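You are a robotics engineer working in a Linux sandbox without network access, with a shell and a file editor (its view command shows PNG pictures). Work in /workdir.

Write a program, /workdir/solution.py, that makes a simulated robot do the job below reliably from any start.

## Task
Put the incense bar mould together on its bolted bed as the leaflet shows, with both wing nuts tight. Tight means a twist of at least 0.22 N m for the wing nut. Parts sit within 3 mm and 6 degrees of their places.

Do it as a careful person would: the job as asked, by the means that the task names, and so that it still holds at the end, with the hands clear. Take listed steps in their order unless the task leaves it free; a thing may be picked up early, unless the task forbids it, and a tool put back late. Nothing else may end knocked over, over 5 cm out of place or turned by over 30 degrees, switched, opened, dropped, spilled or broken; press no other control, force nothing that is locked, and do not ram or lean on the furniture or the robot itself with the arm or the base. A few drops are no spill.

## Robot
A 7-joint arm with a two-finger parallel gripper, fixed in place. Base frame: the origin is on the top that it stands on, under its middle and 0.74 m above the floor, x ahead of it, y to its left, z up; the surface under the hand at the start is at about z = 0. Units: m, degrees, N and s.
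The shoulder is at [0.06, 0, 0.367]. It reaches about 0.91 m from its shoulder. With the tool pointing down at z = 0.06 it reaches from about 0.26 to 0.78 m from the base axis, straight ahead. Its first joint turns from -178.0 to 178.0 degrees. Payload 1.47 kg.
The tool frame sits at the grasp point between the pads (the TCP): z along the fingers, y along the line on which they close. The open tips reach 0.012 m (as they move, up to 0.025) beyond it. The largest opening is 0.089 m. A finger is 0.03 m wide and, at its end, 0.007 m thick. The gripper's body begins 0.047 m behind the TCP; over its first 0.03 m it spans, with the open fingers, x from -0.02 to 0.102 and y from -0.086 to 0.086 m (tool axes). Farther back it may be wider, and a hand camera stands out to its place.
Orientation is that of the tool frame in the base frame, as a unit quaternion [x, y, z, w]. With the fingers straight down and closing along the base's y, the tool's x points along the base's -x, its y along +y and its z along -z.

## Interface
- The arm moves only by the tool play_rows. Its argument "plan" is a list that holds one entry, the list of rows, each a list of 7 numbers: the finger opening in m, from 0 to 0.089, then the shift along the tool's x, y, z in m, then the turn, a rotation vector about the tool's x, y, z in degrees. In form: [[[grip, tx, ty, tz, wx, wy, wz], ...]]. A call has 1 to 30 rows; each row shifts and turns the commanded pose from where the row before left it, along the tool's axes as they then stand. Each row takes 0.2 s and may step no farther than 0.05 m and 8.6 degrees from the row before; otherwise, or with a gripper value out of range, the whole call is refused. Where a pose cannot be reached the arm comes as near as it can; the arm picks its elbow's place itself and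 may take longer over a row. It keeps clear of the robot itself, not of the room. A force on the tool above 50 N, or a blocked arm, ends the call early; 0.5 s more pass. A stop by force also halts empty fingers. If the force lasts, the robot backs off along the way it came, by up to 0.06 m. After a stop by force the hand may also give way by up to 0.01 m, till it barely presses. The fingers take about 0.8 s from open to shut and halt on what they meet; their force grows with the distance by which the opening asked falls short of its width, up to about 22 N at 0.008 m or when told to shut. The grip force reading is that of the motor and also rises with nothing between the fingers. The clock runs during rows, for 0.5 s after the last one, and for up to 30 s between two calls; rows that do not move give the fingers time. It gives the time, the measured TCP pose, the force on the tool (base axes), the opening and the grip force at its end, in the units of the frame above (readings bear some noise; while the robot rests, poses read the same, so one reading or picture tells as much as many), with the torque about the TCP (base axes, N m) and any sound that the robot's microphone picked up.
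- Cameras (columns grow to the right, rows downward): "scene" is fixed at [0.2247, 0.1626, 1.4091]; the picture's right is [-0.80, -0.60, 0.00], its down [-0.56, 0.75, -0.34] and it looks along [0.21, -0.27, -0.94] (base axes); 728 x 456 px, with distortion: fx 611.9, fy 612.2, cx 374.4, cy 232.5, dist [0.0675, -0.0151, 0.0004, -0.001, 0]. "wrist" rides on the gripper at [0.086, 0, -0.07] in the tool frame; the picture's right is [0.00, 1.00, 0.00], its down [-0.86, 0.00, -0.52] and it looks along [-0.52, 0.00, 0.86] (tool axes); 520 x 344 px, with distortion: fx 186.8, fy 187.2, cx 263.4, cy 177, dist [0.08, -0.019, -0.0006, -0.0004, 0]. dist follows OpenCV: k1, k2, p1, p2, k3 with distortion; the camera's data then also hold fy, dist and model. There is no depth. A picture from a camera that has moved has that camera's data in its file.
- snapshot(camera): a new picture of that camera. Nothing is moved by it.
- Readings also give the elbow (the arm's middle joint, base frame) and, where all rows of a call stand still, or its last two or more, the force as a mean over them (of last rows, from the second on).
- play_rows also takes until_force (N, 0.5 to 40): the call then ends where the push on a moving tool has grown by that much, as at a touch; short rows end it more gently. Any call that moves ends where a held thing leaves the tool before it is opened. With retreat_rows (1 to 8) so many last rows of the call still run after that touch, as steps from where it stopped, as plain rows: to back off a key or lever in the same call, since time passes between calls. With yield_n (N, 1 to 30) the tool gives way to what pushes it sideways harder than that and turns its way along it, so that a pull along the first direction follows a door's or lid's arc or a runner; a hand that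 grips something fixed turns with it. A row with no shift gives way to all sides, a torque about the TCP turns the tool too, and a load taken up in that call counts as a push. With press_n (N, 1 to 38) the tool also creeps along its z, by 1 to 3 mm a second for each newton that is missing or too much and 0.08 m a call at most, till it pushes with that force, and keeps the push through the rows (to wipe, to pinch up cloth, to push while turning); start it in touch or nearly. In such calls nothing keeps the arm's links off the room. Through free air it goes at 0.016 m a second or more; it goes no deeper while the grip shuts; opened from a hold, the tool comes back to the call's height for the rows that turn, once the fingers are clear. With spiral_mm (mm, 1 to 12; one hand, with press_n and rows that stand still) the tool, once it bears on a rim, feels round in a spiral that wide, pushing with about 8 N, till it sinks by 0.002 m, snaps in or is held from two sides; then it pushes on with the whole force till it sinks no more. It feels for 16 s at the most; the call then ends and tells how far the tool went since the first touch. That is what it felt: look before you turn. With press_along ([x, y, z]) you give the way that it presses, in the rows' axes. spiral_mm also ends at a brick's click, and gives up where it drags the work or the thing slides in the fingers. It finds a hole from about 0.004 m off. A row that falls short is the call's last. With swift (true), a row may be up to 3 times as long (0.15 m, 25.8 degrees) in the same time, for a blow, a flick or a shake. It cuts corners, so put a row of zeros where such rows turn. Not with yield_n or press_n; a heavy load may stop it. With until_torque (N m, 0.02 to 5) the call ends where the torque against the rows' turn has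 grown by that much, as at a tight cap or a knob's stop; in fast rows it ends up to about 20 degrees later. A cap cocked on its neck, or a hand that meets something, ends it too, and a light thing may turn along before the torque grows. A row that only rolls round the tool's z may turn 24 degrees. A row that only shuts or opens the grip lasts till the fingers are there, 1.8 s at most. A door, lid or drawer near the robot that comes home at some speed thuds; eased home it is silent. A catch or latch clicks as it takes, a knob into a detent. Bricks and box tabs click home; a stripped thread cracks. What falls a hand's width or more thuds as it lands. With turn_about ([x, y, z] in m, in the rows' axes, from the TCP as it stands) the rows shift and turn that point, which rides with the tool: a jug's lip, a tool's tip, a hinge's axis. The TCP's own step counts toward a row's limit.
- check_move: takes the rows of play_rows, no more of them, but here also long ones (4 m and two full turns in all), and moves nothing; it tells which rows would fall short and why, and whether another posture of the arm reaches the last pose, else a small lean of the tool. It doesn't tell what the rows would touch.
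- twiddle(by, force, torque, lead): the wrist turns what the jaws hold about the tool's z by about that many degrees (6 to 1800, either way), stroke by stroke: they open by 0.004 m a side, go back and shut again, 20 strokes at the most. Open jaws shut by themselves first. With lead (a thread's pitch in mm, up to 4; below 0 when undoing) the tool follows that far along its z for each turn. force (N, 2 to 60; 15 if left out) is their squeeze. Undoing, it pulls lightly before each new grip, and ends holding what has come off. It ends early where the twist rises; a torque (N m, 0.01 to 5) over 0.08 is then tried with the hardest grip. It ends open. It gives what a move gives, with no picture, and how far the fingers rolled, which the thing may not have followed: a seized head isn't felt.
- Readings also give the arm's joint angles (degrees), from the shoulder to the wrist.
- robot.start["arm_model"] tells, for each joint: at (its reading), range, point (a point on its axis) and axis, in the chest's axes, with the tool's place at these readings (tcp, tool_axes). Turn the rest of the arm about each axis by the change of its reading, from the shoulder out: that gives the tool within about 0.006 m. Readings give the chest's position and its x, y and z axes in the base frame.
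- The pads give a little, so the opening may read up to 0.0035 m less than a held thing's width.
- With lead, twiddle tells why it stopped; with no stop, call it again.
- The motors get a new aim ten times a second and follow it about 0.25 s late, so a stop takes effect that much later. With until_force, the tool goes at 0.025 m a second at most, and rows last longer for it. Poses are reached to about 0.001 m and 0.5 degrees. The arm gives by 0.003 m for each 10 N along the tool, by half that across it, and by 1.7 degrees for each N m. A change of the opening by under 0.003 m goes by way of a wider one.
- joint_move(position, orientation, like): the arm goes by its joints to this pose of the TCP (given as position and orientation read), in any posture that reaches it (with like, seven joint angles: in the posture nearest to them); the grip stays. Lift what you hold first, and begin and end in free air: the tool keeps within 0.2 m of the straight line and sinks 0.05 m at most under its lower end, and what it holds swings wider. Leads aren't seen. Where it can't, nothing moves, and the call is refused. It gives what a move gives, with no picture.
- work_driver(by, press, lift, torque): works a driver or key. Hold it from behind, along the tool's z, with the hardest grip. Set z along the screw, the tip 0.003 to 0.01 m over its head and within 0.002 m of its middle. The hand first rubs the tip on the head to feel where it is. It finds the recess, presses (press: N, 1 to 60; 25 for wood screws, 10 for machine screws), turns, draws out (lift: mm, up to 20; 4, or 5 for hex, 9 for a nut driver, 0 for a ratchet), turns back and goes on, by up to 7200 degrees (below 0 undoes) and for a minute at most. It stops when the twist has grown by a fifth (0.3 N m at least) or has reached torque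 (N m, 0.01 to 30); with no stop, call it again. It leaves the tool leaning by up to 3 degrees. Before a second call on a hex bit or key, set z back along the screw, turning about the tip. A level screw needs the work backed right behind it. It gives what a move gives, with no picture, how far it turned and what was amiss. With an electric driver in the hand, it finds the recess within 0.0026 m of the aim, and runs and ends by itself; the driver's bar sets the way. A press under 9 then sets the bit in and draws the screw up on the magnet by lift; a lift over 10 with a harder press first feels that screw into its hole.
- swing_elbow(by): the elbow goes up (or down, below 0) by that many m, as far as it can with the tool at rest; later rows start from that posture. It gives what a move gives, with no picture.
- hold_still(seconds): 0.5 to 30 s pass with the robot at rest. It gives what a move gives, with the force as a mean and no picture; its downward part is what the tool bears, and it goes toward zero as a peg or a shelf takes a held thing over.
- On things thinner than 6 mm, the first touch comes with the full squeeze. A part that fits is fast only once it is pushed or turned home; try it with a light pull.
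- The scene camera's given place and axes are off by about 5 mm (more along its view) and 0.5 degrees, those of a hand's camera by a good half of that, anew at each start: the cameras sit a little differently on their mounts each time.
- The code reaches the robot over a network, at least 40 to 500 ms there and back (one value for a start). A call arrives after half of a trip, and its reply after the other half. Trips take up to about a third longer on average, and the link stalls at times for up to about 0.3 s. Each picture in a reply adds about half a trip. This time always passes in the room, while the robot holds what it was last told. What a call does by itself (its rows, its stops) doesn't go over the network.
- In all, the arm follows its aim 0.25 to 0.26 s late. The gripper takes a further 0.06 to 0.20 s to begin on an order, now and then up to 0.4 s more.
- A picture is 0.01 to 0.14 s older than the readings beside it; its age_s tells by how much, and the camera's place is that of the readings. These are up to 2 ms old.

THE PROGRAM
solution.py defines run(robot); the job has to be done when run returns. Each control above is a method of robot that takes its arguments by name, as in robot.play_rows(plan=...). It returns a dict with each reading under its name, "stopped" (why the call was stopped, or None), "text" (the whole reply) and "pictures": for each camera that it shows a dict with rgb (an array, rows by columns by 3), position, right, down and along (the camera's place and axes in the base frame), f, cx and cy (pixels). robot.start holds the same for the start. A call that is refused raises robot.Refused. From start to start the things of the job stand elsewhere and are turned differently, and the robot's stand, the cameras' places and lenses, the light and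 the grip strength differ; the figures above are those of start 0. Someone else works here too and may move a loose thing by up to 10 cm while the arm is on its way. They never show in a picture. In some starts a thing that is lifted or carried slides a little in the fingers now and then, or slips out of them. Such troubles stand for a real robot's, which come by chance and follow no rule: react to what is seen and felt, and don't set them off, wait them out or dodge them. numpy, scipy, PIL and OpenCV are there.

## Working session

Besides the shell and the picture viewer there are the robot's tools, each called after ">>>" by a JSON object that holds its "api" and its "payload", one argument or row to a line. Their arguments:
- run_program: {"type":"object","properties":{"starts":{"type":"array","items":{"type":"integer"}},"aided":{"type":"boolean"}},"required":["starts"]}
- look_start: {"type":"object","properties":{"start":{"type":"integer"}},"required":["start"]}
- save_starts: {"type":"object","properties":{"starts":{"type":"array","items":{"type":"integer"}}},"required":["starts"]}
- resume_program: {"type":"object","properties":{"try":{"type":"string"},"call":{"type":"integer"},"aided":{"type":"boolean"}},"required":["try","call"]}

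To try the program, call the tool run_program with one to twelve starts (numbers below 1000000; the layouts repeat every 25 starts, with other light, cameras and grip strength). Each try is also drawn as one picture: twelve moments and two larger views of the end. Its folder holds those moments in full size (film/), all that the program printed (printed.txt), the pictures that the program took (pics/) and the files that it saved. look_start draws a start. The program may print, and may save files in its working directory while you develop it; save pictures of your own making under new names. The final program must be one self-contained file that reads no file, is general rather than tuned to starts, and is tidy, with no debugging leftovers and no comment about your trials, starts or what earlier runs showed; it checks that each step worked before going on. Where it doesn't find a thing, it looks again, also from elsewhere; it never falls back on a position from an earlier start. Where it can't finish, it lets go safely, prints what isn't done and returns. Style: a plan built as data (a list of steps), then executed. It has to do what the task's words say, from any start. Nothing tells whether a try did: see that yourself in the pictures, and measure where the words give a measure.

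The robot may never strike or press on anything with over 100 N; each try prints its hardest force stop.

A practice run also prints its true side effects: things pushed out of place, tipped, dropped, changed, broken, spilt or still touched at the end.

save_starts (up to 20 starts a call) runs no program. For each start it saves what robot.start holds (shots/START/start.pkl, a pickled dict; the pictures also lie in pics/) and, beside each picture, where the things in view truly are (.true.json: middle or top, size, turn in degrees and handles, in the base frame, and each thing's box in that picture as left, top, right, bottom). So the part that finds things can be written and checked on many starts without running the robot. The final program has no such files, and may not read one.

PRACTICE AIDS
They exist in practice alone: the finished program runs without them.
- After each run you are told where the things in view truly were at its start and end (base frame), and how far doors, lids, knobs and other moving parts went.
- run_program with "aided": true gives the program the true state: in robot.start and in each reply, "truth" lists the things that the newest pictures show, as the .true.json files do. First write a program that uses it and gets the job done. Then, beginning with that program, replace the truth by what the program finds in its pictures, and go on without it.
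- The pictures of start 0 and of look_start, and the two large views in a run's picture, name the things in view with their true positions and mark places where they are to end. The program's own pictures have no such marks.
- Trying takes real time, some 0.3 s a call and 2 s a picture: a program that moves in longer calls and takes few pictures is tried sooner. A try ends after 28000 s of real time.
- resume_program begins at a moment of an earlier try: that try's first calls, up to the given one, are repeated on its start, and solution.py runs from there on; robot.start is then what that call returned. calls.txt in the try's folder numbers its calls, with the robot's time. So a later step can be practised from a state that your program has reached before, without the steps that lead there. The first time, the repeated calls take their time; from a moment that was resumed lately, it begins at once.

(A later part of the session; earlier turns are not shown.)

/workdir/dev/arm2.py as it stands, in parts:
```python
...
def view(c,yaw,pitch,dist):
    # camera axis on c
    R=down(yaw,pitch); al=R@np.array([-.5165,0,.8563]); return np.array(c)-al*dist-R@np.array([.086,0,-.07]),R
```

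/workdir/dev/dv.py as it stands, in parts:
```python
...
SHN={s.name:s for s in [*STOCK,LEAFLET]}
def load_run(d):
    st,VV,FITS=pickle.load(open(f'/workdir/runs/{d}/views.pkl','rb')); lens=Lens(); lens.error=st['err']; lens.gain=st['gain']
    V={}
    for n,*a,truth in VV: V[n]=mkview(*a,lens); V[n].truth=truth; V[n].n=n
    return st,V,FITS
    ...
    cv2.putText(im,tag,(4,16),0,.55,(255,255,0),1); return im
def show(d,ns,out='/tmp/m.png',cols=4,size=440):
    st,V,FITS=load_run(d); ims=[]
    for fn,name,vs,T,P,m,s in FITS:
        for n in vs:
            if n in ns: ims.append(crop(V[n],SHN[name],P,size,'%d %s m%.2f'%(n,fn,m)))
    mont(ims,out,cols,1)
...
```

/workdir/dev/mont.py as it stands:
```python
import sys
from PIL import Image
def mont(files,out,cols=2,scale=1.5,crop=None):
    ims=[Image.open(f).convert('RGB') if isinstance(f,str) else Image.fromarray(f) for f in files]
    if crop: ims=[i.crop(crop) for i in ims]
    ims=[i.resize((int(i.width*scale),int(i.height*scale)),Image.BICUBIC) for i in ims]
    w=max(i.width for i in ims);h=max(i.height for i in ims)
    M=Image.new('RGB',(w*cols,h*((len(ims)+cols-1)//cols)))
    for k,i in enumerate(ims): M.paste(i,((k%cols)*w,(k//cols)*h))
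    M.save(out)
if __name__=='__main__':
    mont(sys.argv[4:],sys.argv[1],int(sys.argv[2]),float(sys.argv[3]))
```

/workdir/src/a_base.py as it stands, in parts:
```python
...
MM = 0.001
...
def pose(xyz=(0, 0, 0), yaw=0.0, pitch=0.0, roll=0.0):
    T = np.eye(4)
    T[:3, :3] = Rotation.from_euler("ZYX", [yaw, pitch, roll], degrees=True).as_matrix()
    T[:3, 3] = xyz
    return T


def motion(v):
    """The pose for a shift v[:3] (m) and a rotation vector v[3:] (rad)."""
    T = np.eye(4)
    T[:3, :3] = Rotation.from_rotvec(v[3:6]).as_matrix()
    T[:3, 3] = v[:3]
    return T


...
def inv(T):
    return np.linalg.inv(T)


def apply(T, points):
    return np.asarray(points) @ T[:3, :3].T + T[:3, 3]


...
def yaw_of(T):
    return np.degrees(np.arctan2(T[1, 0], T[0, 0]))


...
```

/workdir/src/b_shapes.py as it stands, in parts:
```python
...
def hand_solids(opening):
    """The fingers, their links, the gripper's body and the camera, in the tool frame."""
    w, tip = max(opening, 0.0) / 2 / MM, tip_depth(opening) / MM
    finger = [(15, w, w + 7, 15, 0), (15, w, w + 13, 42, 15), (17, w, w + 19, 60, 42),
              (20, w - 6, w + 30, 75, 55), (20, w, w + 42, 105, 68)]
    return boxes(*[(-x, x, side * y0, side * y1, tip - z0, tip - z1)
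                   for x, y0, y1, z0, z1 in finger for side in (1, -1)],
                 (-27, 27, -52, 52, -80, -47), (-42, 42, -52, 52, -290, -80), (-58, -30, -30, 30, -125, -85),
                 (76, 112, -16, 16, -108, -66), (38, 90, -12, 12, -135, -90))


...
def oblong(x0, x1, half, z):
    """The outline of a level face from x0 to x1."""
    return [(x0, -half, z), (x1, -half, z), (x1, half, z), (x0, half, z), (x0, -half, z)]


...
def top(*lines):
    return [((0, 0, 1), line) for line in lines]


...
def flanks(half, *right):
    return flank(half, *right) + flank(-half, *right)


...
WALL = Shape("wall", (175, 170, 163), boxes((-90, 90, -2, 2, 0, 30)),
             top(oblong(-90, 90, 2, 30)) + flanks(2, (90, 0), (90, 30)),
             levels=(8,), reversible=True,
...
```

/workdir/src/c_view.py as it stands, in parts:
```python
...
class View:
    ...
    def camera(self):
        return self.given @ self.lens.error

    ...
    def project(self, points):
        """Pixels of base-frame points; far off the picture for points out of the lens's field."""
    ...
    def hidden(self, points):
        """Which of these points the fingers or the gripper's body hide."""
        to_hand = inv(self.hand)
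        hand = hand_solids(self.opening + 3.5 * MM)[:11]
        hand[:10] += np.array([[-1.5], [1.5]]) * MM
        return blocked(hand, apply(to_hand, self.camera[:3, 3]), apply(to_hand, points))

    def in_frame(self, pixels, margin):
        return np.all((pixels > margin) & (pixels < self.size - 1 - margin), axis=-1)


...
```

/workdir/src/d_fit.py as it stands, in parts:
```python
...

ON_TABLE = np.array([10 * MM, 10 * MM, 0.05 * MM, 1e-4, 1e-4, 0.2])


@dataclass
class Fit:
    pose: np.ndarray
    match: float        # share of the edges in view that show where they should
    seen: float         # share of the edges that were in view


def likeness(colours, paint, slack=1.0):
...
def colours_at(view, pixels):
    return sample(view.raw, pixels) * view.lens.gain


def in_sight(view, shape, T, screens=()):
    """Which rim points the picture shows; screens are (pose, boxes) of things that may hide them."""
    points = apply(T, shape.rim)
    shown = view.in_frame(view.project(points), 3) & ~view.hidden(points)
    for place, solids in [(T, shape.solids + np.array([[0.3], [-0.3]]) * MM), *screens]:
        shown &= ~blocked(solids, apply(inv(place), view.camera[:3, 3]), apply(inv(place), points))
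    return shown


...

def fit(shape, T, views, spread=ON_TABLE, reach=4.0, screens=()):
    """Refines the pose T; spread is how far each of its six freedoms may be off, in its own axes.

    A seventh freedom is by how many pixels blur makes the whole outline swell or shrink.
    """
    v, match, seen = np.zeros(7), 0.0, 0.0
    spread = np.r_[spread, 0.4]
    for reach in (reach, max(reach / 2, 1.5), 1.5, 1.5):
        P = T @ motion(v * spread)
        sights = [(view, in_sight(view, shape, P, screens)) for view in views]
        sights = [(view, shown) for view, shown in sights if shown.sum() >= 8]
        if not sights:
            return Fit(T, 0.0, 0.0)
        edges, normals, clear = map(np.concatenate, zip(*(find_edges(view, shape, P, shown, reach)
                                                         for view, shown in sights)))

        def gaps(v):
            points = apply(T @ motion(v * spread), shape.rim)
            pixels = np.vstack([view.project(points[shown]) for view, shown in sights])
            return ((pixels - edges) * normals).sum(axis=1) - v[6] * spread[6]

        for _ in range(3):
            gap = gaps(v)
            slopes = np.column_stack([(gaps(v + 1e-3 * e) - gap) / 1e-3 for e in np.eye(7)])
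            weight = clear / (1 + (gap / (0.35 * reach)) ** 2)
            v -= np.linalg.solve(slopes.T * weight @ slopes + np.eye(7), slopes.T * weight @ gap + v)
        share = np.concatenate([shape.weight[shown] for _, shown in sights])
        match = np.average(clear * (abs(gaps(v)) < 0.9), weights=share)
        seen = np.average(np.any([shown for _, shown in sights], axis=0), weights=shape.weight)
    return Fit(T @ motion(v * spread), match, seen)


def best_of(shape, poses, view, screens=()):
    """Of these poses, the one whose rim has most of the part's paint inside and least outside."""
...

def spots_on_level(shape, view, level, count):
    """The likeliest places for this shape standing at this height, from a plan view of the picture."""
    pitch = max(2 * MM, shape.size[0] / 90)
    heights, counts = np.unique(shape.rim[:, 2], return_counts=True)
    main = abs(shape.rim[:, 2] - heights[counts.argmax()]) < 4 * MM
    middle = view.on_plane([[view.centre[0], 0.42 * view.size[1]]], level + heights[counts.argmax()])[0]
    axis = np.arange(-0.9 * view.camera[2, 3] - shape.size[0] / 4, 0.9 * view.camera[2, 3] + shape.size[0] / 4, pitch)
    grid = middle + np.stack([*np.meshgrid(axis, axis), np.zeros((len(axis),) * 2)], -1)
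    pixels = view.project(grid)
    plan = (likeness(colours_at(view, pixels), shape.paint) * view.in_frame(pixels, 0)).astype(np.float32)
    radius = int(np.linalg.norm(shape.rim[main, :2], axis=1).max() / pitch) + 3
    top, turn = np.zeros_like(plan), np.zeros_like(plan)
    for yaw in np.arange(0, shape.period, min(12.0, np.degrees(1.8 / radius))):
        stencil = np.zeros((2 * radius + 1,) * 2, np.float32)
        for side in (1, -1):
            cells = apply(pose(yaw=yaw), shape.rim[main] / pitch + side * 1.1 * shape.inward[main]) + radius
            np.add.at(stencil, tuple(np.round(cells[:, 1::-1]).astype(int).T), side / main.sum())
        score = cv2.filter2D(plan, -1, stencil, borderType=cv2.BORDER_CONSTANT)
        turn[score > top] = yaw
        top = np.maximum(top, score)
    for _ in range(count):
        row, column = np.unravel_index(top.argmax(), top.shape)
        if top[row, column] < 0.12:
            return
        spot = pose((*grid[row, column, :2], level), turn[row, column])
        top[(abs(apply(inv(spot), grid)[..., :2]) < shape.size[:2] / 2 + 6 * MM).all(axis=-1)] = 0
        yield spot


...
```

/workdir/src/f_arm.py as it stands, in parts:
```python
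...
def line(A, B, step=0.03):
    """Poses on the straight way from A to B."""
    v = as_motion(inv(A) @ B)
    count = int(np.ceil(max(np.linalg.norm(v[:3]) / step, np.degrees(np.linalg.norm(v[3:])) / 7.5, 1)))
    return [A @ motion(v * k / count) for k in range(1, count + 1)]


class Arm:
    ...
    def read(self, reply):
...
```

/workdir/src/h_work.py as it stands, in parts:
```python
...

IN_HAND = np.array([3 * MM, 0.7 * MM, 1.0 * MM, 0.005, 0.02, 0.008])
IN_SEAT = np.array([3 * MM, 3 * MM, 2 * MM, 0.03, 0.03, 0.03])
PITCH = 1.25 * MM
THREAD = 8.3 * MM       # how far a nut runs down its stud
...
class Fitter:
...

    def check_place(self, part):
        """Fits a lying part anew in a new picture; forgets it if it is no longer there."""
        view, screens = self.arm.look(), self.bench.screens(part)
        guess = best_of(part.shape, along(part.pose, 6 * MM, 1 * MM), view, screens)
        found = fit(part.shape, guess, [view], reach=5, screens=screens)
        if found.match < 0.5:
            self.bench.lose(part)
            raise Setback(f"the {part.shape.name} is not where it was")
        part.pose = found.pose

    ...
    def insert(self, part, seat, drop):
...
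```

```bash
cd /workdir; python - <<'E'
d=open('src/d_fit.py').read()
d=d.replace('''def in_sight(view, shape, T, screens=()):
    """Which rim points the picture shows; screens are (pose, boxes) of things that may hide them."""
    points = apply(T, shape.rim)
    shown = view.in_frame(view.project(points), 3) & ~view.hidden(points)
    for place''','''def lit(shape, T):
    """Which rim points belong to faces that look up."""
    return T[..., 2, :3] @ shape.normals.T > 0.6


def in_sight(view, shape, T, screens=()):
    """Which lit rim points the picture shows; screens are (pose, boxes) of things that may hide them."""
    points = apply(T, shape.rim)
    facing = ((apply(inv(T), view.camera[:3, 3]) - shape.rim) * shape.normals).sum(axis=1) > 0
    shown = lit(shape, T) & facing & view.in_frame(view.project(points), 3) & ~view.hidden(points)
    for place''')
d=d.replace('''        seen = np.average(np.any([shown for _, shown in sights], axis=0), weights=shape.weight)''',
'''        seen = np.average(np.any([shown for _, shown in sights], axis=0), weights=shape.weight * lit(shape, P))''')
d=d.replace('''    heights, counts = np.unique(shape.rim[:, 2], return_counts=True)
    main = abs(shape.rim[:, 2] - heights[counts.argmax()]) < 4 * MM
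''','''    upper = lit(shape, pose())
    heights, counts = np.unique(shape.rim[upper, 2], return_counts=True)
    main = upper & (abs(shape.rim[:, 2] - heights[counts.argmax()]) < 4 * MM)
''')
d=d.replace('''def spots_on_level(''','''def slid(T, pivot):
    """T, and the poses to which it may have slid and swung between pads at this point of it."""
    moves = itertools.product(np.arange(-4, 4.1, 1.0) * MM, np.arange(-9, 2.1, 1.0) * MM, np.arange(-12, 12.1, 0.75))
    x, z, pitch = np.array([(0, 0, 0), *moves]).T
    shifts = np.tile(np.eye(4), (len(x), 1, 1))
    shifts[:, :3, :3] = Rotation.from_euler("y", pitch[:, None], degrees=True).as_matrix()
    shifts[:, :3, 3] = pivot + np.c_[x, 0 * x, z]
    return T @ shifts @ pose(-pivot)


def spots_on_level(''')
open('src/d_fit.py','w').write(d)
E
cat > dev/t20.py <<'E'
import sys,time; sys.path.insert(0,'/workdir/dev')
from dv import *
TN={'liner':'mould liner','wall':'mould wall'}
TIGHT=np.array([3 * MM, 0.7 * MM, 1.0 * MM, 0.005, 0.02, 0.008])
WIDE=np.array([3 * MM, 0.7 * MM, 3 * MM, 0.005, 0.06, 0.008])
name=sys.argv[1]
for s in (0,1,2,3,4,6,7,8,9,10):
    st,V,F=load_run('014_start%d'%s); prev=None; k=0
    for f in F:
        k=k+1 if f[0]==prev else 0; prev=f[0]
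        if f[0]=='check_hold' and name in f[1] and k in (1,3,6,10):
            v=V[f[2][0]]; sh=SHN[f[1]]; G=f[3]; mid=[0,0,sh.size[2]/2]
            c=apply(G,mid); ts=[t for t in v.truth if t['name']==TN.get(f[1],f[1])]
            if not ts: continue
            t=min(ts,key=lambda t:np.linalg.norm(t['centre']-c))
            a=fit(sh,G,[v],TIGHT,reach=4)
            pivot=apply(inv(G)@v.hand,(0,0,.018))
            B=best_of(sh,slid(G,pivot),v); b=fit(sh,B,[v],WIDE,reach=2)
            def e(P): d=G[:3,:3].T@(t['centre']-apply(P,mid))*1000; return '%4.1f %4.1f p%5.1f'%(d[0],d[2],np.degrees(np.arcsin(-P[2,0])))
            print(s,v.n,'o%3.0f'%(pivot[0]*1000),'t%2d'%t['tilt'],'|',e(G),'| tight',e(a.pose),'m%.2f'%a.match,'| coarse',e(B),'| wide',e(b.pose),'m%.2f'%b.match)
E
python dev/t20.py wall
```

```text
0 109 o 30 t 0 |  1.7 -0.3 p -0.3 | tight  1.7 -0.3 p -0.4 m0.79 | coarse  5.2 -7.8 p 11.7 | wide  5.3 -8.2 p 10.1 m0.81
0 134 o 11 t 0 |  1.0  0.3 p -0.0 | tight  1.1  0.4 p  0.1 m0.80 | coarse  2.9  5.2 p 10.4 | wide  3.4  4.9 p  8.7 m0.79
0 156 o 10 t 0 |  1.5  0.3 p -0.2 | tight  1.5  0.4 p -0.1 m0.82 | coarse  2.4 -1.7 p 10.3 | wide  3.2 -1.6 p  8.6 m0.81
0 186 o 52 t 1 |  1.2 -0.3 p  0.2 | tight  1.3 -0.3 p  0.2 m0.83 | coarse  4.1 -5.5 p 12.2 | wide  4.8 -5.6 p 11.5 m0.76
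1 105 o-30 t 0 | -0.1  0.5 p  0.1 | tight -0.2  0.6 p -0.2 m0.77 | coarse -4.6 -6.8 p -9.7 | wide -4.4 -6.4 p-10.1 m0.76
1 125 o-10 t 1 | -1.3 -0.3 p  0.5 | tight -1.3 -0.2 p  0.1 m0.78 | coarse -3.4 -1.8 p-11.5 | wide -3.9 -1.9 p-10.0 m0.78
1 166 o-10 t 1 | -1.3 -0.0 p  0.5 | tight -1.6  0.1 p  0.0 m0.78 | coarse -3.4 -4.4 p-11.5 | wide -3.9 -4.3 p-10.2 m0.78
1 195 o-30 t 0 | -0.0 -0.2 p  0.3 | tight -0.4 -0.2 p  0.1 m0.81 | coarse -5.8 -7.6 p-11.7 | wide -5.3 -7.4 p-11.5 m0.81
1 211 o-30 t 3 |  0.1  2.8 p  0.1 | tight -0.5  2.9 p -0.2 m0.81 | coarse -3.5 -4.7 p-10.4 | wide -3.6 -4.4 p-10.8 m0.81
1 234 o-30 t 1 | -0.3  2.0 p  0.4 | tight -0.6  2.1 p  0.1 m0.80 | coarse -5.1 -6.0 p-10.9 | wide -4.9 -5.7 p-10.9 m0.81
2 105 o-31 t 0 | -0.4 -0.2 p  0.0 | tight -0.5 -0.2 p -0.2 m0.72 | coarse -6.0 -7.9 p-12.0 | wide -5.5 -7.8 p-11.9 m0.73
2 126 o-10 t 1 | -2.0  0.3 p  0.5 | tight -2.1  0.4 p  0.2 m0.75 | coarse -3.9 -4.0 p-11.5 | wide -4.4 -4.2 p-10.4 m0.77
2 160 o -9 t 1 | -2.1  0.2 p  0.8 | tight -2.3  0.3 p  0.4 m0.77 | coarse -4.1 -0.8 p-10.4 | wide -4.8 -1.1 p -9.4 m0.78
2 183 o-52 t 1 | -1.1 -0.2 p  0.3 | tight -1.5 -0.2 p  0.2 m0.74 | coarse -4.0 -11.2 p-11.7 | wide -4.4 -11.3 p-11.5 m0.75
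3 111 o 30 t 0 |  0.9  0.4 p -0.3 | tight  0.8  0.5 p -0.1 m0.77 | coarse  5.5 -7.0 p 11.7 | wide  5.6 -7.5 p 11.3 m0.65
3 137 o 10 t 0 |  1.6  0.0 p -0.2 | tight  1.7  0.1 p  0.2 m0.75 | coarse  3.0 -1.5 p  8.1 | wide  3.5 -1.8 p  8.1 m0.75
3 151 o 10 t 9 |  3.1 -1.0 p -0.1 | tight  3.1 -1.1 p -0.2 m0.46 | coarse  6.4 -3.3 p  1.4 | wide  6.6 -3.8 p  0.8 m0.69
3 176 o 10 t10 |  3.1 -0.4 p  0.2 | tight  3.2 -0.5 p -0.0 m0.46 | coarse  8.0 -3.4 p  5.4 | wide  7.7 -4.3 p  3.6 m0.68
3 201 o 10 t10 |  3.0 -1.2 p  0.2 | tight  3.0 -1.3 p -0.0 m0.49 | coarse  8.0 -4.3 p  6.2 | wide  7.2 -5.4 p  4.3 m0.73
4 116 o 30 t 0 |  1.3  0.9 p  0.0 | tight  1.4  0.9 p  0.1 m0.76 | coarse  5.1 -7.5 p 12.0 | wide  5.3 -7.9 p 11.5 m0.78
4 139 o  9 t 0 |  0.8  0.1 p -0.2 | tight  1.1  0.2 p -0.0 m0.80 | coarse  1.7 -3.9 p 11.8 | wide  1.5 -4.2 p 11.1 m0.79
4 163 o 12 t 0 |  1.0  0.5 p -0.2 | tight  1.1  0.5 p -0.1 m0.90 | coarse -1.3  6.9 p  6.6 | wide -0.4  6.7 p  6.1 m0.90
4 189 o-30 t 3 | -0.8 -2.0 p  0.2 | tight -0.7 -2.0 p  0.4 m0.82 | coarse -5.4 -10.5 p-11.8 | wide -4.8 -10.4 p-10.6 m0.75
4 206 o-30 t 0 | -0.6 -2.4 p -0.1 | tight  0.1 -2.4 p -0.2 m0.83 | coarse -4.2 -8.9 p-12.1 | wide -4.3 -8.9 p-10.9 m0.78
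4 232 o-30 t 0 | -0.9 -2.8 p -0.3 | tight -0.1 -2.7 p -0.4 m0.81 | coarse -1.8 -7.6 p -5.5 | wide -1.9 -7.3 p -5.1 m0.80
4 266 o-30 t 0 | -1.1 -2.6 p  0.0 | tight -0.3 -2.5 p -0.0 m0.81 | coarse -4.7 -9.1 p-12.0 | wide -4.7 -9.0 p-10.8 m0.76
6 108 o 53 t 0 |  1.1  0.0 p -0.1 | tight  1.0  0.1 p -0.0 m0.67 | coarse  4.9 -6.2 p 11.9 | wide  5.2 -6.4 p 11.6 m0.68
6 136 o 10 t 2 |  1.6 -3.4 p -0.3 | tight  1.9 -3.3 p  0.0 m0.79 | coarse  3.7 -7.7 p 11.7 | wide  4.2 -8.2 p 10.1 m0.79
6 147 o 10 t 9 |  2.8 -3.8 p -0.1 | tight  2.8 -3.9 p -0.4 m0.54 | coarse  6.1 -6.1 p  1.4 | wide  5.9 -6.6 p -0.1 m0.79
6 168 o 10 t10 |  2.8 -3.7 p  0.4 | tight  2.9 -3.8 p  0.1 m0.53 | coarse  7.3 -6.2 p  3.4 | wide  6.8 -7.0 p  1.5 m0.77
6 194 o 10 t10 |  2.9 -3.1 p  0.2 | tight  3.1 -3.2 p -0.2 m0.55 | coarse  5.9 -5.1 p  0.2 | wide  5.7 -5.6 p -1.2 m0.80
7 83 o 30 t 4 |  1.2 -3.2 p -0.1 | tight  1.9 -3.3 p -0.3 m0.72 | coarse  6.7 -10.9 p 10.4 | wide  6.2 -10.8 p 10.0 m0.72
7 98 o 30 t 3 |  0.3 -1.9 p -0.2 | tight  1.3 -1.9 p -0.2 m0.71 | coarse  4.9 -9.6 p 10.3 | wide  5.4 -9.5 p  9.8 m0.72
7 122 o  9 t 1 |  1.1 -0.6 p -0.6 | tight  1.5 -0.5 p -0.3 m0.75 | coarse  4.2  0.2 p 11.4 | wide  4.4 -0.1 p  9.6 m0.75
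7 158 o 10 t 1 |  1.8 -1.9 p -0.2 | tight  1.6 -1.8 p  0.1 m0.78 | coarse  4.1  1.8 p 11.8 | wide  4.6  1.5 p  9.8 m0.78
7 181 o 30 t 2 |  0.4 -1.8 p -0.1 | tight  0.9 -1.8 p -0.1 m0.75 | coarse  6.0 -10.3 p 11.9 | wide  5.4 -10.0 p 11.4 m0.74
7 196 o 30 t 2 |  0.0 -1.4 p -0.1 | tight  0.4 -1.3 p  0.0 m0.67 | coarse  5.6 -9.4 p 11.2 | wide  4.9 -9.0 p 11.0 m0.76
8 103 o-30 t 0 | -0.1 -0.2 p  0.2 | tight  0.1 -0.1 p -0.0 m0.75 | coarse -3.7 -8.3 p-11.1 | wide -3.9 -8.3 p-10.9 m0.75
8 130 o -9 t 1 | -0.3  0.3 p  0.6 | tight -0.4  0.4 p  0.2 m0.76 | coarse -2.1 -2.6 p -9.9 | wide -2.6 -2.6 p -9.3 m0.78
8 157 o-10 t 0 | -0.2  0.7 p  0.2 | tight -0.8  0.8 p -0.1 m0.76 | coarse -2.9  3.9 p -9.6 | wide -3.4  3.6 p -8.6 m0.76
8 170 o-10 t 0 |  0.1 -0.0 p  0.2 | tight -0.3  0.1 p -0.1 m0.75 | coarse -2.7  3.0 p-10.3 | wide -3.1  2.6 p -9.2 m0.75
8 194 o-30 t 1 |  0.4  0.6 p  0.7 | tight -0.6  0.6 p  0.6 m0.75 | coarse -4.1 -7.0 p -9.8 | wide -4.5 -7.1 p -9.3 m0.77
8 212 o-30 t10 |  1.5  6.4 p  0.3 | tight  3.2  6.6 p -0.3 m0.78 | coarse -0.0 -1.6 p-11.0 | wide -0.6 -1.4 p-11.2 m0.79
8 233 o-30 t10 |  1.3  6.7 p  0.7 | tight  3.0  6.8 p  0.1 m0.79 | coarse -0.3 -1.7 p-11.3 | wide -0.9 -1.6 p-11.6 m0.80
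8 263 o-30 t10 |  1.2  6.9 p  0.3 | tight  2.9  7.1 p -0.3 m0.79 | coarse -0.4 -1.5 p-11.7 | wide -1.1 -1.4 p-11.9 m0.80
9 117 o 30 t 1 |  0.7 -0.1 p -0.5 | tight  0.6 -0.0 p -0.5 m0.73 | coarse  4.3 -8.5 p 11.5 | wide  4.5 -8.4 p 10.5 m0.75
9 158 o 10 t 0 |  1.1  0.2 p -0.2 | tight  0.9  0.3 p -0.1 m0.82 | coarse  2.8  0.2 p 10.3 | wide  3.1 -0.1 p  8.5 m0.83
9 173 o 10 t 9 |  1.8 -0.6 p -0.2 | tight  2.0 -0.7 p -0.6 m0.53 | coarse  5.4 -3.3 p  3.5 | wide  4.7 -4.1 p  2.1 m0.78
9 195 o 10 t10 |  2.2 -0.2 p  0.3 | tight  2.5 -0.4 p -0.1 m0.49 | coarse  6.9 -2.9 p  4.1 | wide  7.0 -4.0 p  1.7 m0.76
9 226 o 10 t10 |  2.4 -0.1 p  0.5 | tight  2.4 -0.3 p  0.2 m0.47 | coarse  7.0 -2.7 p  3.5 | wide  6.9 -3.6 p  1.6 m0.76
10 101 o 30 t 0 |  0.9 -0.4 p -0.2 | tight  1.0 -0.3 p -0.0 m0.77 | coarse  4.4 -8.1 p 10.3 | wide  4.6 -8.1 p  9.9 m0.76
10 123 o  9 t 0 |  1.1  0.3 p -0.1 | tight  1.5  0.4 p  0.1 m0.78 | coarse  3.1 -3.7 p 11.2 | wide  3.4 -4.0 p  9.5 m0.79
10 146 o 10 t 0 |  0.1  0.5 p -0.2 | tight  0.4  0.6 p  0.0 m0.78 | coarse  1.9 -3.3 p  9.5 | wide  2.2 -3.3 p  8.5 m0.79
10 159 o 10 t 9 | -0.7  2.6 p -0.6 | tight -1.0  2.8 p  0.0 m0.83 | coarse  0.4 -1.7 p 11.4 | wide  0.8 -1.3 p 12.1 m0.83
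10 183 o 10 t 8 | -0.3  2.8 p -0.7 | tight -0.5  3.0 p -0.1 m0.82 | coarse  0.8 -1.4 p 11.3 | wide  1.2 -1.2 p 11.7 m0.82
10 207 o 10 t 9 | -0.6  3.5 p -0.9 | tight -0.8  3.6 p -0.4 m0.79 | coarse  0.5 -0.8 p 11.1 | wide  1.1 -0.5 p 11.5 m0.82
```

```bash
cd /workdir; cat > dev/t21.py <<'E'
import sys,time; sys.path.insert(0,'/workdir/dev')
from dv import *
import matplotlib; matplotlib.use('Agg'); import matplotlib.pyplot as plt
fig,ax=plt.subplots(2,3,figsize=(16,10))
for s in (0,1,2,3,8,10):
    st,V,F=load_run('014_start%d'%s); prev=None; k=0
    for f in F:
        k=k+1 if f[0]==prev else 0; prev=f[0]
        if f[1]=='wall' and ((f[0]=='check_hold' and k==1) or (f[0]=='check_place' and k==1)):
            v=V[f[2][0]]; G=f[3]; mid=[0,0,.015]
            c=apply(G,mid); t=min([t for t in v.truth if t['name']=='mould wall'],key=lambda t:np.linalg.norm(t['centre']-c))
            if t['tilt']>0: continue
            P=pose(np.array(t['centre'])-[0,0,.015],yaw_of(G))
            d=G[:3,:3].T@(t['centre']-c); P=P@pose((0,-d[1],0))
            if P[:3,0]@v.hand[:3,0]<0: P=P@pose(yaw=180)
            o=apply(inv(P),v.hand[:3,3])[0]*1000
            if o>35: continue
            for j,e in enumerate((1,-1)):
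                xs=np.arange(-8,8.1,.1)*(1 if e>0 else 2); pts=apply(P,np.c_[e*(90+xs),0*xs,30+0*xs]*MM)
                g=colours_at(v,v.project(pts)).mean(1)
                ax[j,2 if f[0]=='check_place' else int(o>20)].plot(xs,g)
for a in ax.flat: a.grid()
plt.savefig('/tmp/m.png',dpi=80)
E
python dev/t21.py
```

```text
Traceback (most recent call last):
  File "/workdir/dev/t21.py", line 3, in <module>
    import matplotlib; matplotlib.use('Agg'); import matplotlib.pyplot as plt
    ^^^^^^^^^^^^^^^^^
ModuleNotFoundError: No module named 'matplotlib'
```

View /tmp/m.png

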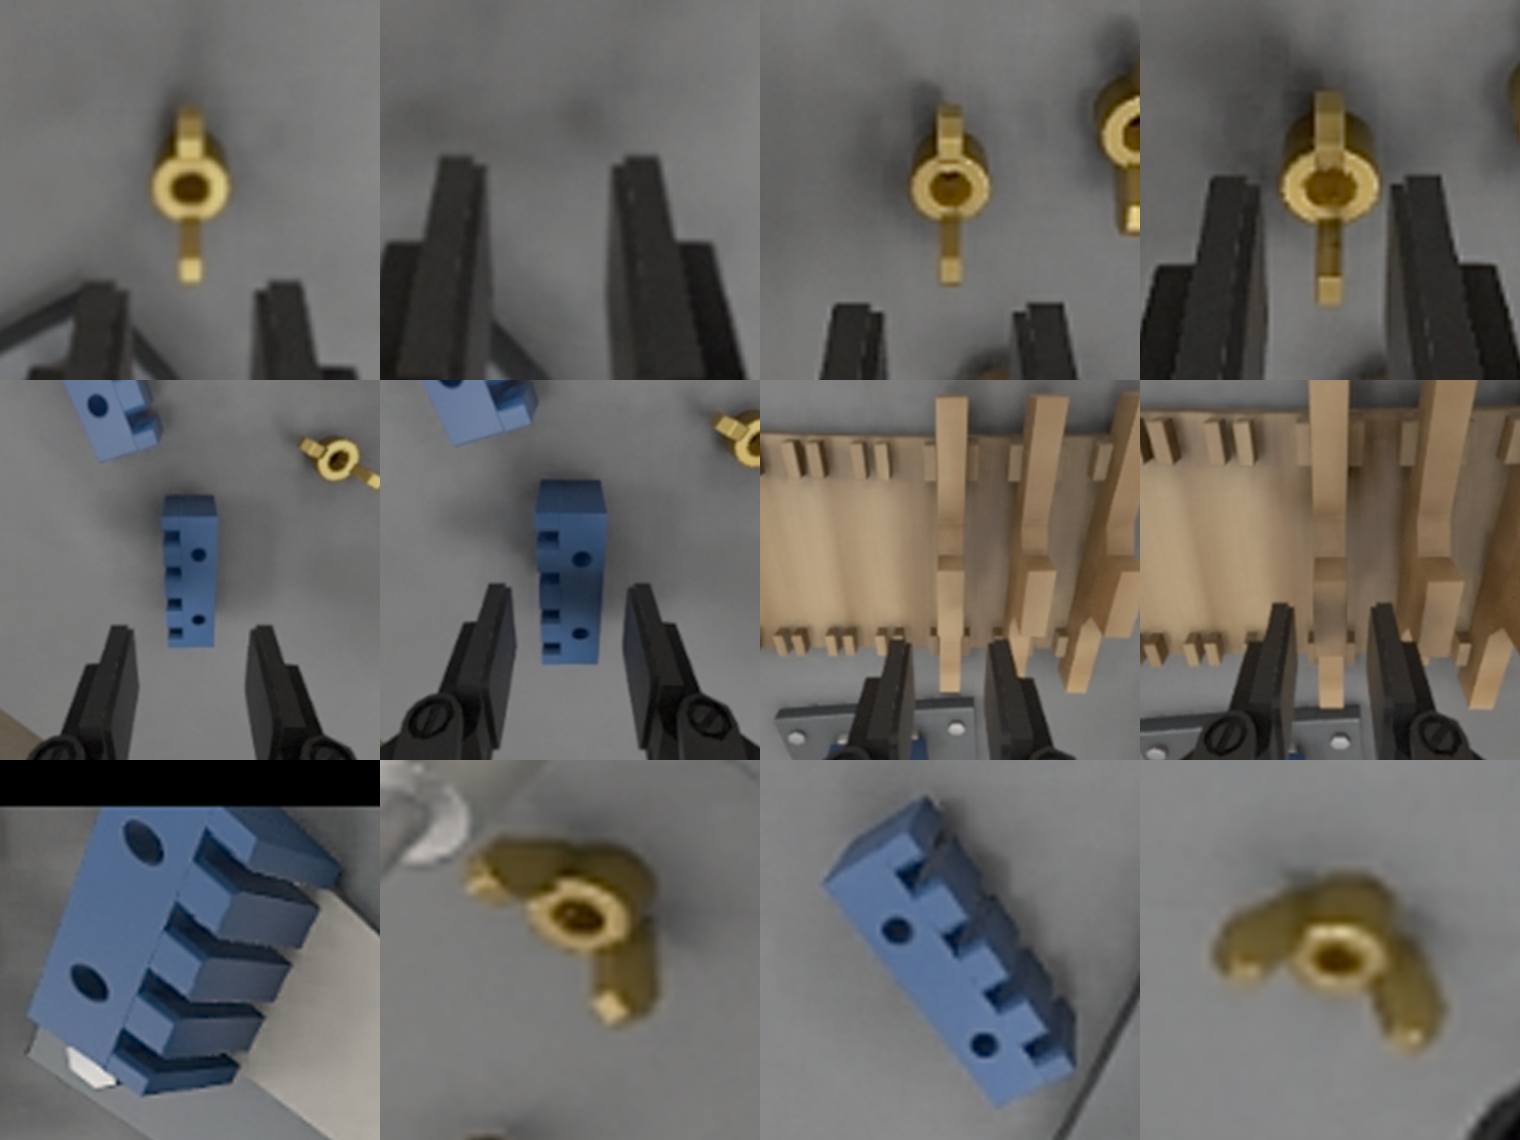

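```bash
cd /workdir; python - <<'E'
s=open('dev/t21.py').read()
s=s.replace("import matplotlib; matplotlib.use('Agg'); import matplotlib.pyplot as plt\nfig,ax=plt.subplots(2,3,figsize=(16,10))","""ims=[np.full((330,420,3),255,np.uint8) for _ in range(6)]
for im in ims:
    for x in range(-8,9,2): cv2.line(im,(210+25*x,0),(210+25*x,330),(0,0,0) if x==0 else (220,220,220),1)
COL={0:(255,0,0),1:(0,160,0),2:(0,0,255),3:(200,120,0),8:(200,0,200),10:(0,170,170)}""")
s=s.replace("ax[j,2 if f[0]=='check_place' else int(o>20)].plot(xs,g)","cv2.polylines(ims[3*j+(2 if f[0]=='check_place' else int(o>20))],[np.c_[210+25*np.arange(-8,8.1,.1),330-g*1.4].astype(np.int32)],False,COL[s],1,cv2.LINE_AA)")
s=s[:s.index('for a in ax')]+"mont(ims,'/tmp/m.png',3,1)\n"
open('dev/t21.py','w').write(s)
E
python dev/t21.py
```

```text
(no output)
```

View /tmp/m.png

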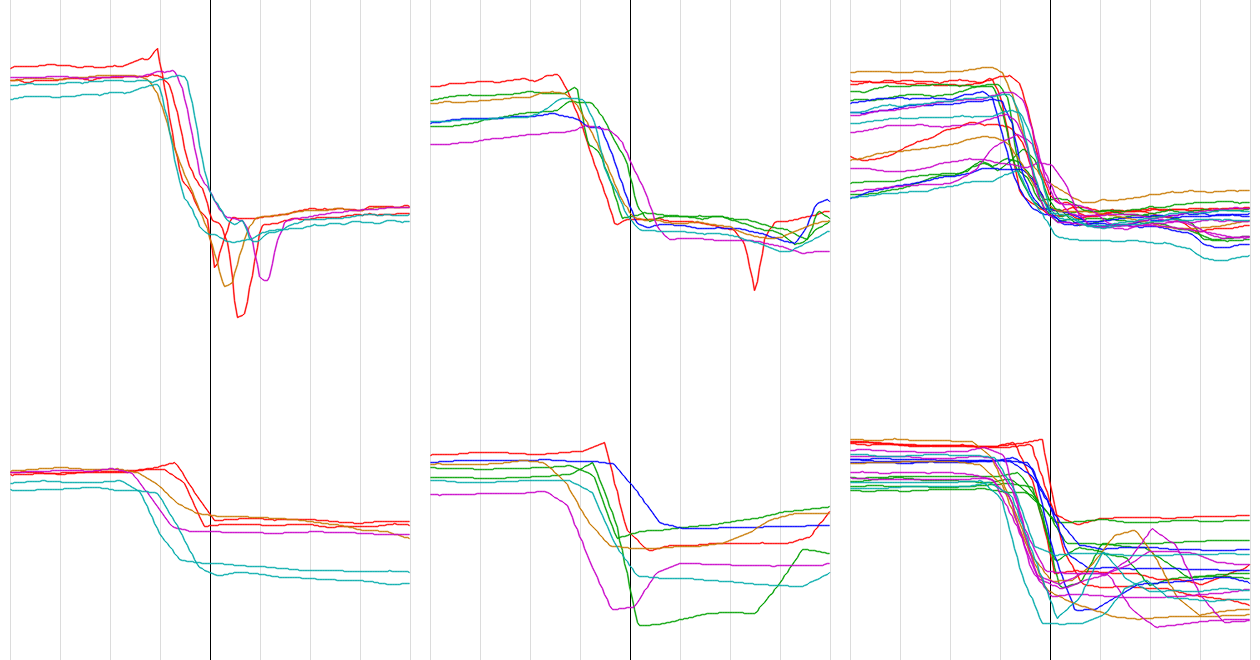

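```bash
cd /workdir; python - <<'E'
b=open('src/b_shapes.py').read()
b=b.replace("top(oblong(-90, 90, 2, 30)) + flanks(2, (90, 0), (90, 30))","top(oblong(-89, 89, 2, 30)) + flanks(2, (90, 0), (90, 30))")
open('src/b_shapes.py','w').write(b)
d=open('src/d_fit.py').read()
i=d.index('def slid('); j=d.index('def spots_on_level(')
d=d[:i]+'''def fit_held(shape, T, view):
    """Fits a part that was gripped at the pose T, and may since have sunk or swung between the pads."""
    pads = apply(inv(T) @ view.hand, (0, 0, 18 * MM))
    spread = IN_HAND * [1, 1, 1, 1, 1 + min(abs(pads[0]), 0.03) / 0.015, 1]
    fits = [fit(shape, T, [view], spread, 4, pivot=pads, start=(0, 0, sunk * MM, 0, np.radians(swung), 0))
            for sunk in (0, -4) for swung in (0, 3.5, -3.5, 7, -7, 11, -11)]
    return max(fits, key=lambda found: found.match - 0.008 * found.stray)


'''+d[j:]
d=d.replace('''    seen: float         # share of the edges that were in view
''','''    seen: float         # share of the edges that were in view
    stray: float = 0    # how far the pose is from the first guess, in spreads
''')
d=d.replace('''ON_TABLE = np.array([10 * MM, 10 * MM, 0.05 * MM, 1e-4, 1e-4, 0.2])
''','''ON_TABLE = np.array([10 * MM, 10 * MM, 0.05 * MM, 1e-4, 1e-4, 0.2])
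IN_HAND = np.array([1.2 * MM, 0.7 * MM, 2.0 * MM, 0.005, 0.017, 0.008])
IN_SEAT = np.array([3 * MM, 3 * MM, 2 * MM, 0.03, 0.03, 0.03])
ANYHOW = np.array([5 * MM, 5 * MM, 5 * MM, 0.15, 0.1, 0.1])
''')
d=d.replace('''def fit(shape, T, views, spread=ON_TABLE, reach=4.0, screens=()):
    """Refines the pose T; spread is how far each of its six freedoms may be off, in its own axes.
''','''def fit(shape, T, views, spread=ON_TABLE, reach=4.0, screens=(), pivot=np.zeros(3), start=np.zeros(6)):
    """Refines the pose T; spread is how far each of its six freedoms may be off, in its own axes at the pivot.
''')
d=d.replace('''    v, match, seen = np.zeros(7), 0.0, 0.0
    spread = np.r_[spread, 0.4]
    for reach in (reach, max(reach / 2, 1.5), 1.5, 1.5):
        P = T @ motion(v * spread)
''','''    v, match, seen = np.r_[start / spread, 0], 0.0, 0.0
    spread, there, back = np.r_[spread, 0.4], T @ pose(pivot), pose(-pivot)
    for reach in (reach, max(reach / 2, 1.5), 1.5, 1.5):
        P = there @ motion(v * spread) @ back
''')
d=d.replace("points = apply(T @ motion(v * spread), shape.rim)","points = apply(there @ motion(v * spread) @ back, shape.rim)")
d=d.replace("return Fit(T @ motion(v * spread), match, seen)","return Fit(there @ motion(v * spread) @ back, match, seen, np.linalg.norm(v[:6]))")
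open('src/d_fit.py','w').write(d)
h=open('src/h_work.py').read()
h=h.replace('''IN_HAND = np.array([3 * MM, 0.7 * MM, 1.0 * MM, 0.005, 0.02, 0.008])
IN_SEAT = np.array([3 * MM, 3 * MM, 2 * MM, 0.03, 0.03, 0.03])
''','')
open('src/h_work.py','w').write(h)
E
cat > dev/t20.py <<'E'
import sys,time; sys.path.insert(0,'/workdir/dev')
from dv import *
TN={'liner':'mould liner','wall':'mould wall'}
name=sys.argv[1]; ks=eval(sys.argv[2]); out=[]
for s in (0,1,2,3,4,6,7,8,9,10):
    st,V,F=load_run('014_start%d'%s); prev=None; k=0; last=None
    for f in F:
        k=k+1 if f[0]==prev else 0; prev=f[0]
        if f[0]=='check_place': last=f
        if f[0]=='check_hold' and name in f[1] and k in ks:
            v=V[f[2][0]]; sh=SHN[f[1]]; G=f[3]; mid=[0,0,sh.size[2]/2]
            G=G@inv(last[4])@fit(sh,last[4],[V[last[2][0]]]).pose
            c=apply(G,mid); ts=[t for t in v.truth if t['name']==TN.get(f[1],f[1])]
            if not ts: continue
            t=min(ts,key=lambda t:np.linalg.norm(t['centre']-c))
            t0=time.time(); b=fit_held(sh,G,v); t0=time.time()-t0
            sg=np.sign(G[:3,0]@v.hand[:3,0])
            def e(P): d=G[:3,:3].T@(t['centre']-apply(P,mid))*1000; return '%4.1f %4.1f p%5.1f'%(sg*d[0],d[2],sg*np.degrees(np.arcsin(-P[2,0])))
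            out.append('%2d %3d o%3.0f t%2d |%s |%s m%.2f'%(s,v.n,sg*apply(inv(G)@v.hand,(0,0,.018))[0]*1000,t['tilt'],e(G),e(b.pose),b.match))
for i in range(0,len(out),2): print('    '.join(out[i:i+2]))
print(t0)
E
python dev/t20.py wall "(1,4)"
```

```text
 0 109 o 29 t 0 | 0.7 -0.3 p -0.3 | 0.5 -0.3 p -0.3 m0.79     0 134 o 10 t 0 | 0.0  0.3 p -0.0 | 0.1  0.6 p  0.1 m0.80
 0 156 o  9 t 0 | 0.6  0.3 p -0.2 | 0.5  0.6 p -0.1 m0.82     0 186 o 51 t 1 | 0.2 -0.3 p  0.2 | 0.3 -0.2 p  0.2 m0.83
 1 105 o 29 t 0 |-1.0  0.5 p -0.1 |-0.6  0.2 p  0.7 m0.76     1 125 o 10 t 1 | 0.4 -0.3 p -0.5 | 0.4  0.0 p  0.2 m0.79
 1 166 o  9 t 1 | 0.3 -0.0 p -0.5 | 0.7  0.3 p  0.2 m0.77     1 195 o 29 t 0 |-0.9 -0.2 p -0.3 |-0.4 -0.6 p  0.3 m0.81
 1 220 o 29 t 2 |-1.3  2.1 p -0.3 |-1.4  2.2 p -0.9 m0.79     2 105 o 30 t 0 |-0.5 -0.2 p -0.0 |-0.3 -0.6 p  0.7 m0.72
 2 126 o  9 t 1 | 0.9  0.3 p -0.5 | 1.2  0.5 p  0.0 m0.76     2 160 o  8 t 1 | 1.2  0.2 p -0.8 | 1.4  0.4 p -0.2 m0.77
 2 183 o 51 t 1 | 0.1 -0.2 p -0.3 | 0.5 -0.5 p -0.1 m0.74     3 111 o 29 t 0 |-0.1  0.4 p -0.3 | 0.2 -0.2 p  0.8 m0.77
 3 137 o  9 t 0 | 0.6  0.0 p -0.2 | 0.8  0.2 p  0.4 m0.75     3 158 o  9 t 9 | 1.8 -0.9 p  0.5 | 3.9 -1.6 p -0.4 m0.71
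 4 116 o 29 t 0 | 0.4  0.9 p  0.0 | 0.0  0.8 p  1.1 m0.77     4 139 o  8 t 0 |-0.2  0.1 p -0.2 | 0.1  0.4 p  0.0 m0.80
 4 163 o 11 t 0 | 0.0  0.5 p -0.2 | 0.1  0.6 p  0.1 m0.90     4 189 o 29 t 3 |-0.2 -2.0 p -0.2 |-0.5 -1.6 p -0.8 m0.82
 4 213 o 29 t 1 |-0.5 -2.4 p -0.4 |-0.9 -2.1 p  0.1 m0.80     6 108 o 52 t 0 | 0.1  0.0 p -0.1 | 0.2 -0.4 p  0.4 m0.69
 6 136 o  9 t 2 | 0.6 -3.4 p -0.3 | 1.0 -3.3 p  0.2 m0.79     6 154 o  9 t 9 | 2.2 -3.9 p  0.4 | 4.1 -4.8 p -1.0 m0.79
 7  83 o 29 t 4 | 0.3 -3.2 p -0.1 | 0.4 -3.1 p -0.9 m0.73     7 122 o  8 t 1 | 0.1 -0.6 p -0.6 | 0.5 -0.3 p -0.2 m0.75
 7 158 o  9 t 1 | 0.8 -1.9 p -0.2 | 0.7 -1.5 p  0.2 m0.77     7 181 o 29 t 2 |-0.6 -1.8 p -0.1 |-0.3 -1.8 p -0.3 m0.76
 8 103 o 29 t 0 |-0.9 -0.2 p -0.2 |-0.9 -0.6 p  1.5 m0.77     8 130 o  8 t 1 |-0.7  0.3 p -0.6 |-0.5  0.6 p  0.0 m0.76
 8 157 o  8 t 0 |-0.8  0.7 p -0.2 |-0.2  0.9 p  0.2 m0.76     8 194 o 29 t 1 |-1.2  0.6 p -0.7 |-0.7  0.3 p -0.9 m0.76
 8 218 o 29 t10 |-2.7  6.8 p -0.3 |-3.1  6.3 p  2.5 m0.72     9 117 o 29 t 1 |-0.3 -0.1 p -0.5 |-0.3  0.1 p -0.5 m0.73
 9 158 o  9 t 0 | 0.2  0.2 p -0.2 |-0.0  0.5 p  0.0 m0.82     9 183 o  9 t10 | 0.9 -0.3 p  0.4 | 3.5 -1.4 p -2.0 m0.79
10 101 o 29 t 0 |-0.1 -0.4 p -0.2 | 0.2 -0.6 p  0.3 m0.76    10 123 o  8 t 0 | 0.1  0.3 p -0.1 | 0.6  0.5 p  0.2 m0.78
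10 146 o  9 t 0 |-0.9  0.5 p -0.2 |-0.5  0.7 p  0.1 m0.79    10 165 o  9 t 9 |-1.2  3.2 p -0.9 |-1.3  3.8 p  0.1 m0.81
0.6579632759094238
```

```bash
cd /workdir; sed -i 's/(20, w - 6, w + 30, 75, 55)/(20, w - np.clip(w \/ 3 - 3, 0, 6), w + 30, 75, 55)/' src/b_shapes.py; python dev/t20.py wall "(1,4)"
```

```text
 0 109 o 29 t 0 | 0.7 -0.3 p -0.3 | 0.6 -0.3 p -0.4 m0.84     0 134 o 10 t 0 | 0.1  0.3 p -0.0 | 0.2  0.5 p  0.3 m0.85
 0 156 o  9 t 0 | 0.6  0.3 p -0.2 | 0.6  0.4 p  0.2 m0.84     0 186 o 51 t 1 | 0.2 -0.3 p  0.2 | 0.3 -0.2 p  0.2 m0.87
 1 105 o 29 t 0 |-1.0  0.5 p -0.1 |-0.7  0.5 p  0.3 m0.86     1 125 o 10 t 1 | 0.4 -0.3 p -0.5 | 0.3  0.3 p -0.1 m0.85
 1 166 o  9 t 1 | 0.3 -0.0 p -0.5 | 0.6  0.7 p -0.1 m0.84     1 195 o 29 t 0 |-0.9 -0.2 p -0.3 |-0.6 -0.4 p  0.0 m0.88
 1 220 o 29 t 2 |-1.3  2.1 p -0.3 |-0.3 -0.9 p  1.9 m0.88     2 105 o 30 t 0 |-0.5 -0.2 p -0.0 |-0.5 -0.4 p  0.4 m0.84
 2 126 o  9 t 1 | 0.9  0.3 p -0.5 | 1.1  0.5 p -0.3 m0.85     2 160 o  8 t 1 | 1.2  0.2 p -0.8 | 1.3  0.4 p -0.4 m0.85
 2 183 o 51 t 1 | 0.1 -0.2 p -0.3 | 0.8 -1.3 p  0.6 m0.81     3 111 o 29 t 0 |-0.1  0.4 p -0.3 | 0.0  0.1 p  0.2 m0.85
 3 137 o  9 t 0 | 0.6  0.0 p -0.2 | 0.6  1.0 p -0.3 m0.83     3 158 o  9 t 9 | 1.8 -0.9 p  0.5 | 4.6 -1.8 p -0.6 m0.55
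 4 116 o 29 t 0 | 0.3  0.9 p  0.0 |-0.1  1.1 p  0.8 m0.87     4 139 o  8 t 0 |-0.1  0.1 p -0.2 | 0.1  0.2 p  0.1 m0.83
 4 163 o 11 t 0 | 0.1  0.5 p -0.2 | 0.1  0.7 p -0.1 m0.85     4 189 o 29 t 3 |-0.1 -2.0 p -0.2 |-1.2  0.2 p -2.5 m0.88
 4 213 o 29 t 1 |-0.5 -2.4 p -0.4 |-1.2 -1.1 p -0.8 m0.90     6 108 o 52 t 0 | 0.0  0.0 p -0.1 | 0.5 -1.1 p  1.1 m0.76
 6 136 o  9 t 2 | 0.6 -3.4 p -0.3 | 0.4 -0.8 p -1.8 m0.84     6 154 o  9 t 9 | 2.2 -3.9 p  0.4 | 4.4 -5.2 p -0.3 m0.61
 7  83 o 29 t 4 | 0.5 -3.2 p -0.1 |-1.0  0.3 p -4.1 m0.81     7 122 o  8 t 1 | 0.1 -0.6 p -0.6 | 0.6  0.0 p -0.2 m0.84
 7 158 o  9 t 1 | 0.8 -1.9 p -0.2 | 0.4  0.3 p -1.1 m0.83     7 181 o 29 t 2 |-0.6 -1.8 p -0.1 |-0.9 -0.2 p -1.8 m0.85
 8 103 o 29 t 0 |-0.9 -0.2 p -0.2 |-1.0  0.4 p -0.2 m0.84     8 130 o  8 t 1 |-0.7  0.3 p -0.6 |-0.6  1.1 p -0.4 m0.85
 8 157 o  9 t 0 |-0.8  0.7 p -0.2 |-0.3  1.1 p -0.1 m0.85     8 194 o 29 t 1 |-1.2  0.6 p -0.7 |-0.7  0.4 p -1.0 m0.86
 8 218 o 29 t10 |-2.7  6.8 p -0.3 |-3.4  7.5 p  1.4 m0.84     9 117 o 29 t 1 |-0.3 -0.1 p -0.5 |-0.3  0.1 p -0.4 m0.83
 9 158 o  9 t 0 | 0.2  0.2 p -0.2 | 0.0  0.3 p  0.1 m0.89     9 183 o  9 t10 | 0.9 -0.3 p  0.4 | 1.9  0.3 p -3.4 m0.70
10 101 o 29 t 0 |-0.1 -0.4 p -0.2 |-0.0 -0.0 p -0.2 m0.88    10 123 o  8 t 0 | 0.1  0.3 p -0.1 | 0.5  0.8 p  0.1 m0.87
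10 146 o  9 t 0 |-0.8  0.5 p -0.2 |-0.6  1.1 p -0.1 m0.87    10 165 o  9 t 9 |-1.2  3.2 p -0.9 |-1.1  3.7 p  0.5 m0.71
0.8843593597412109
```

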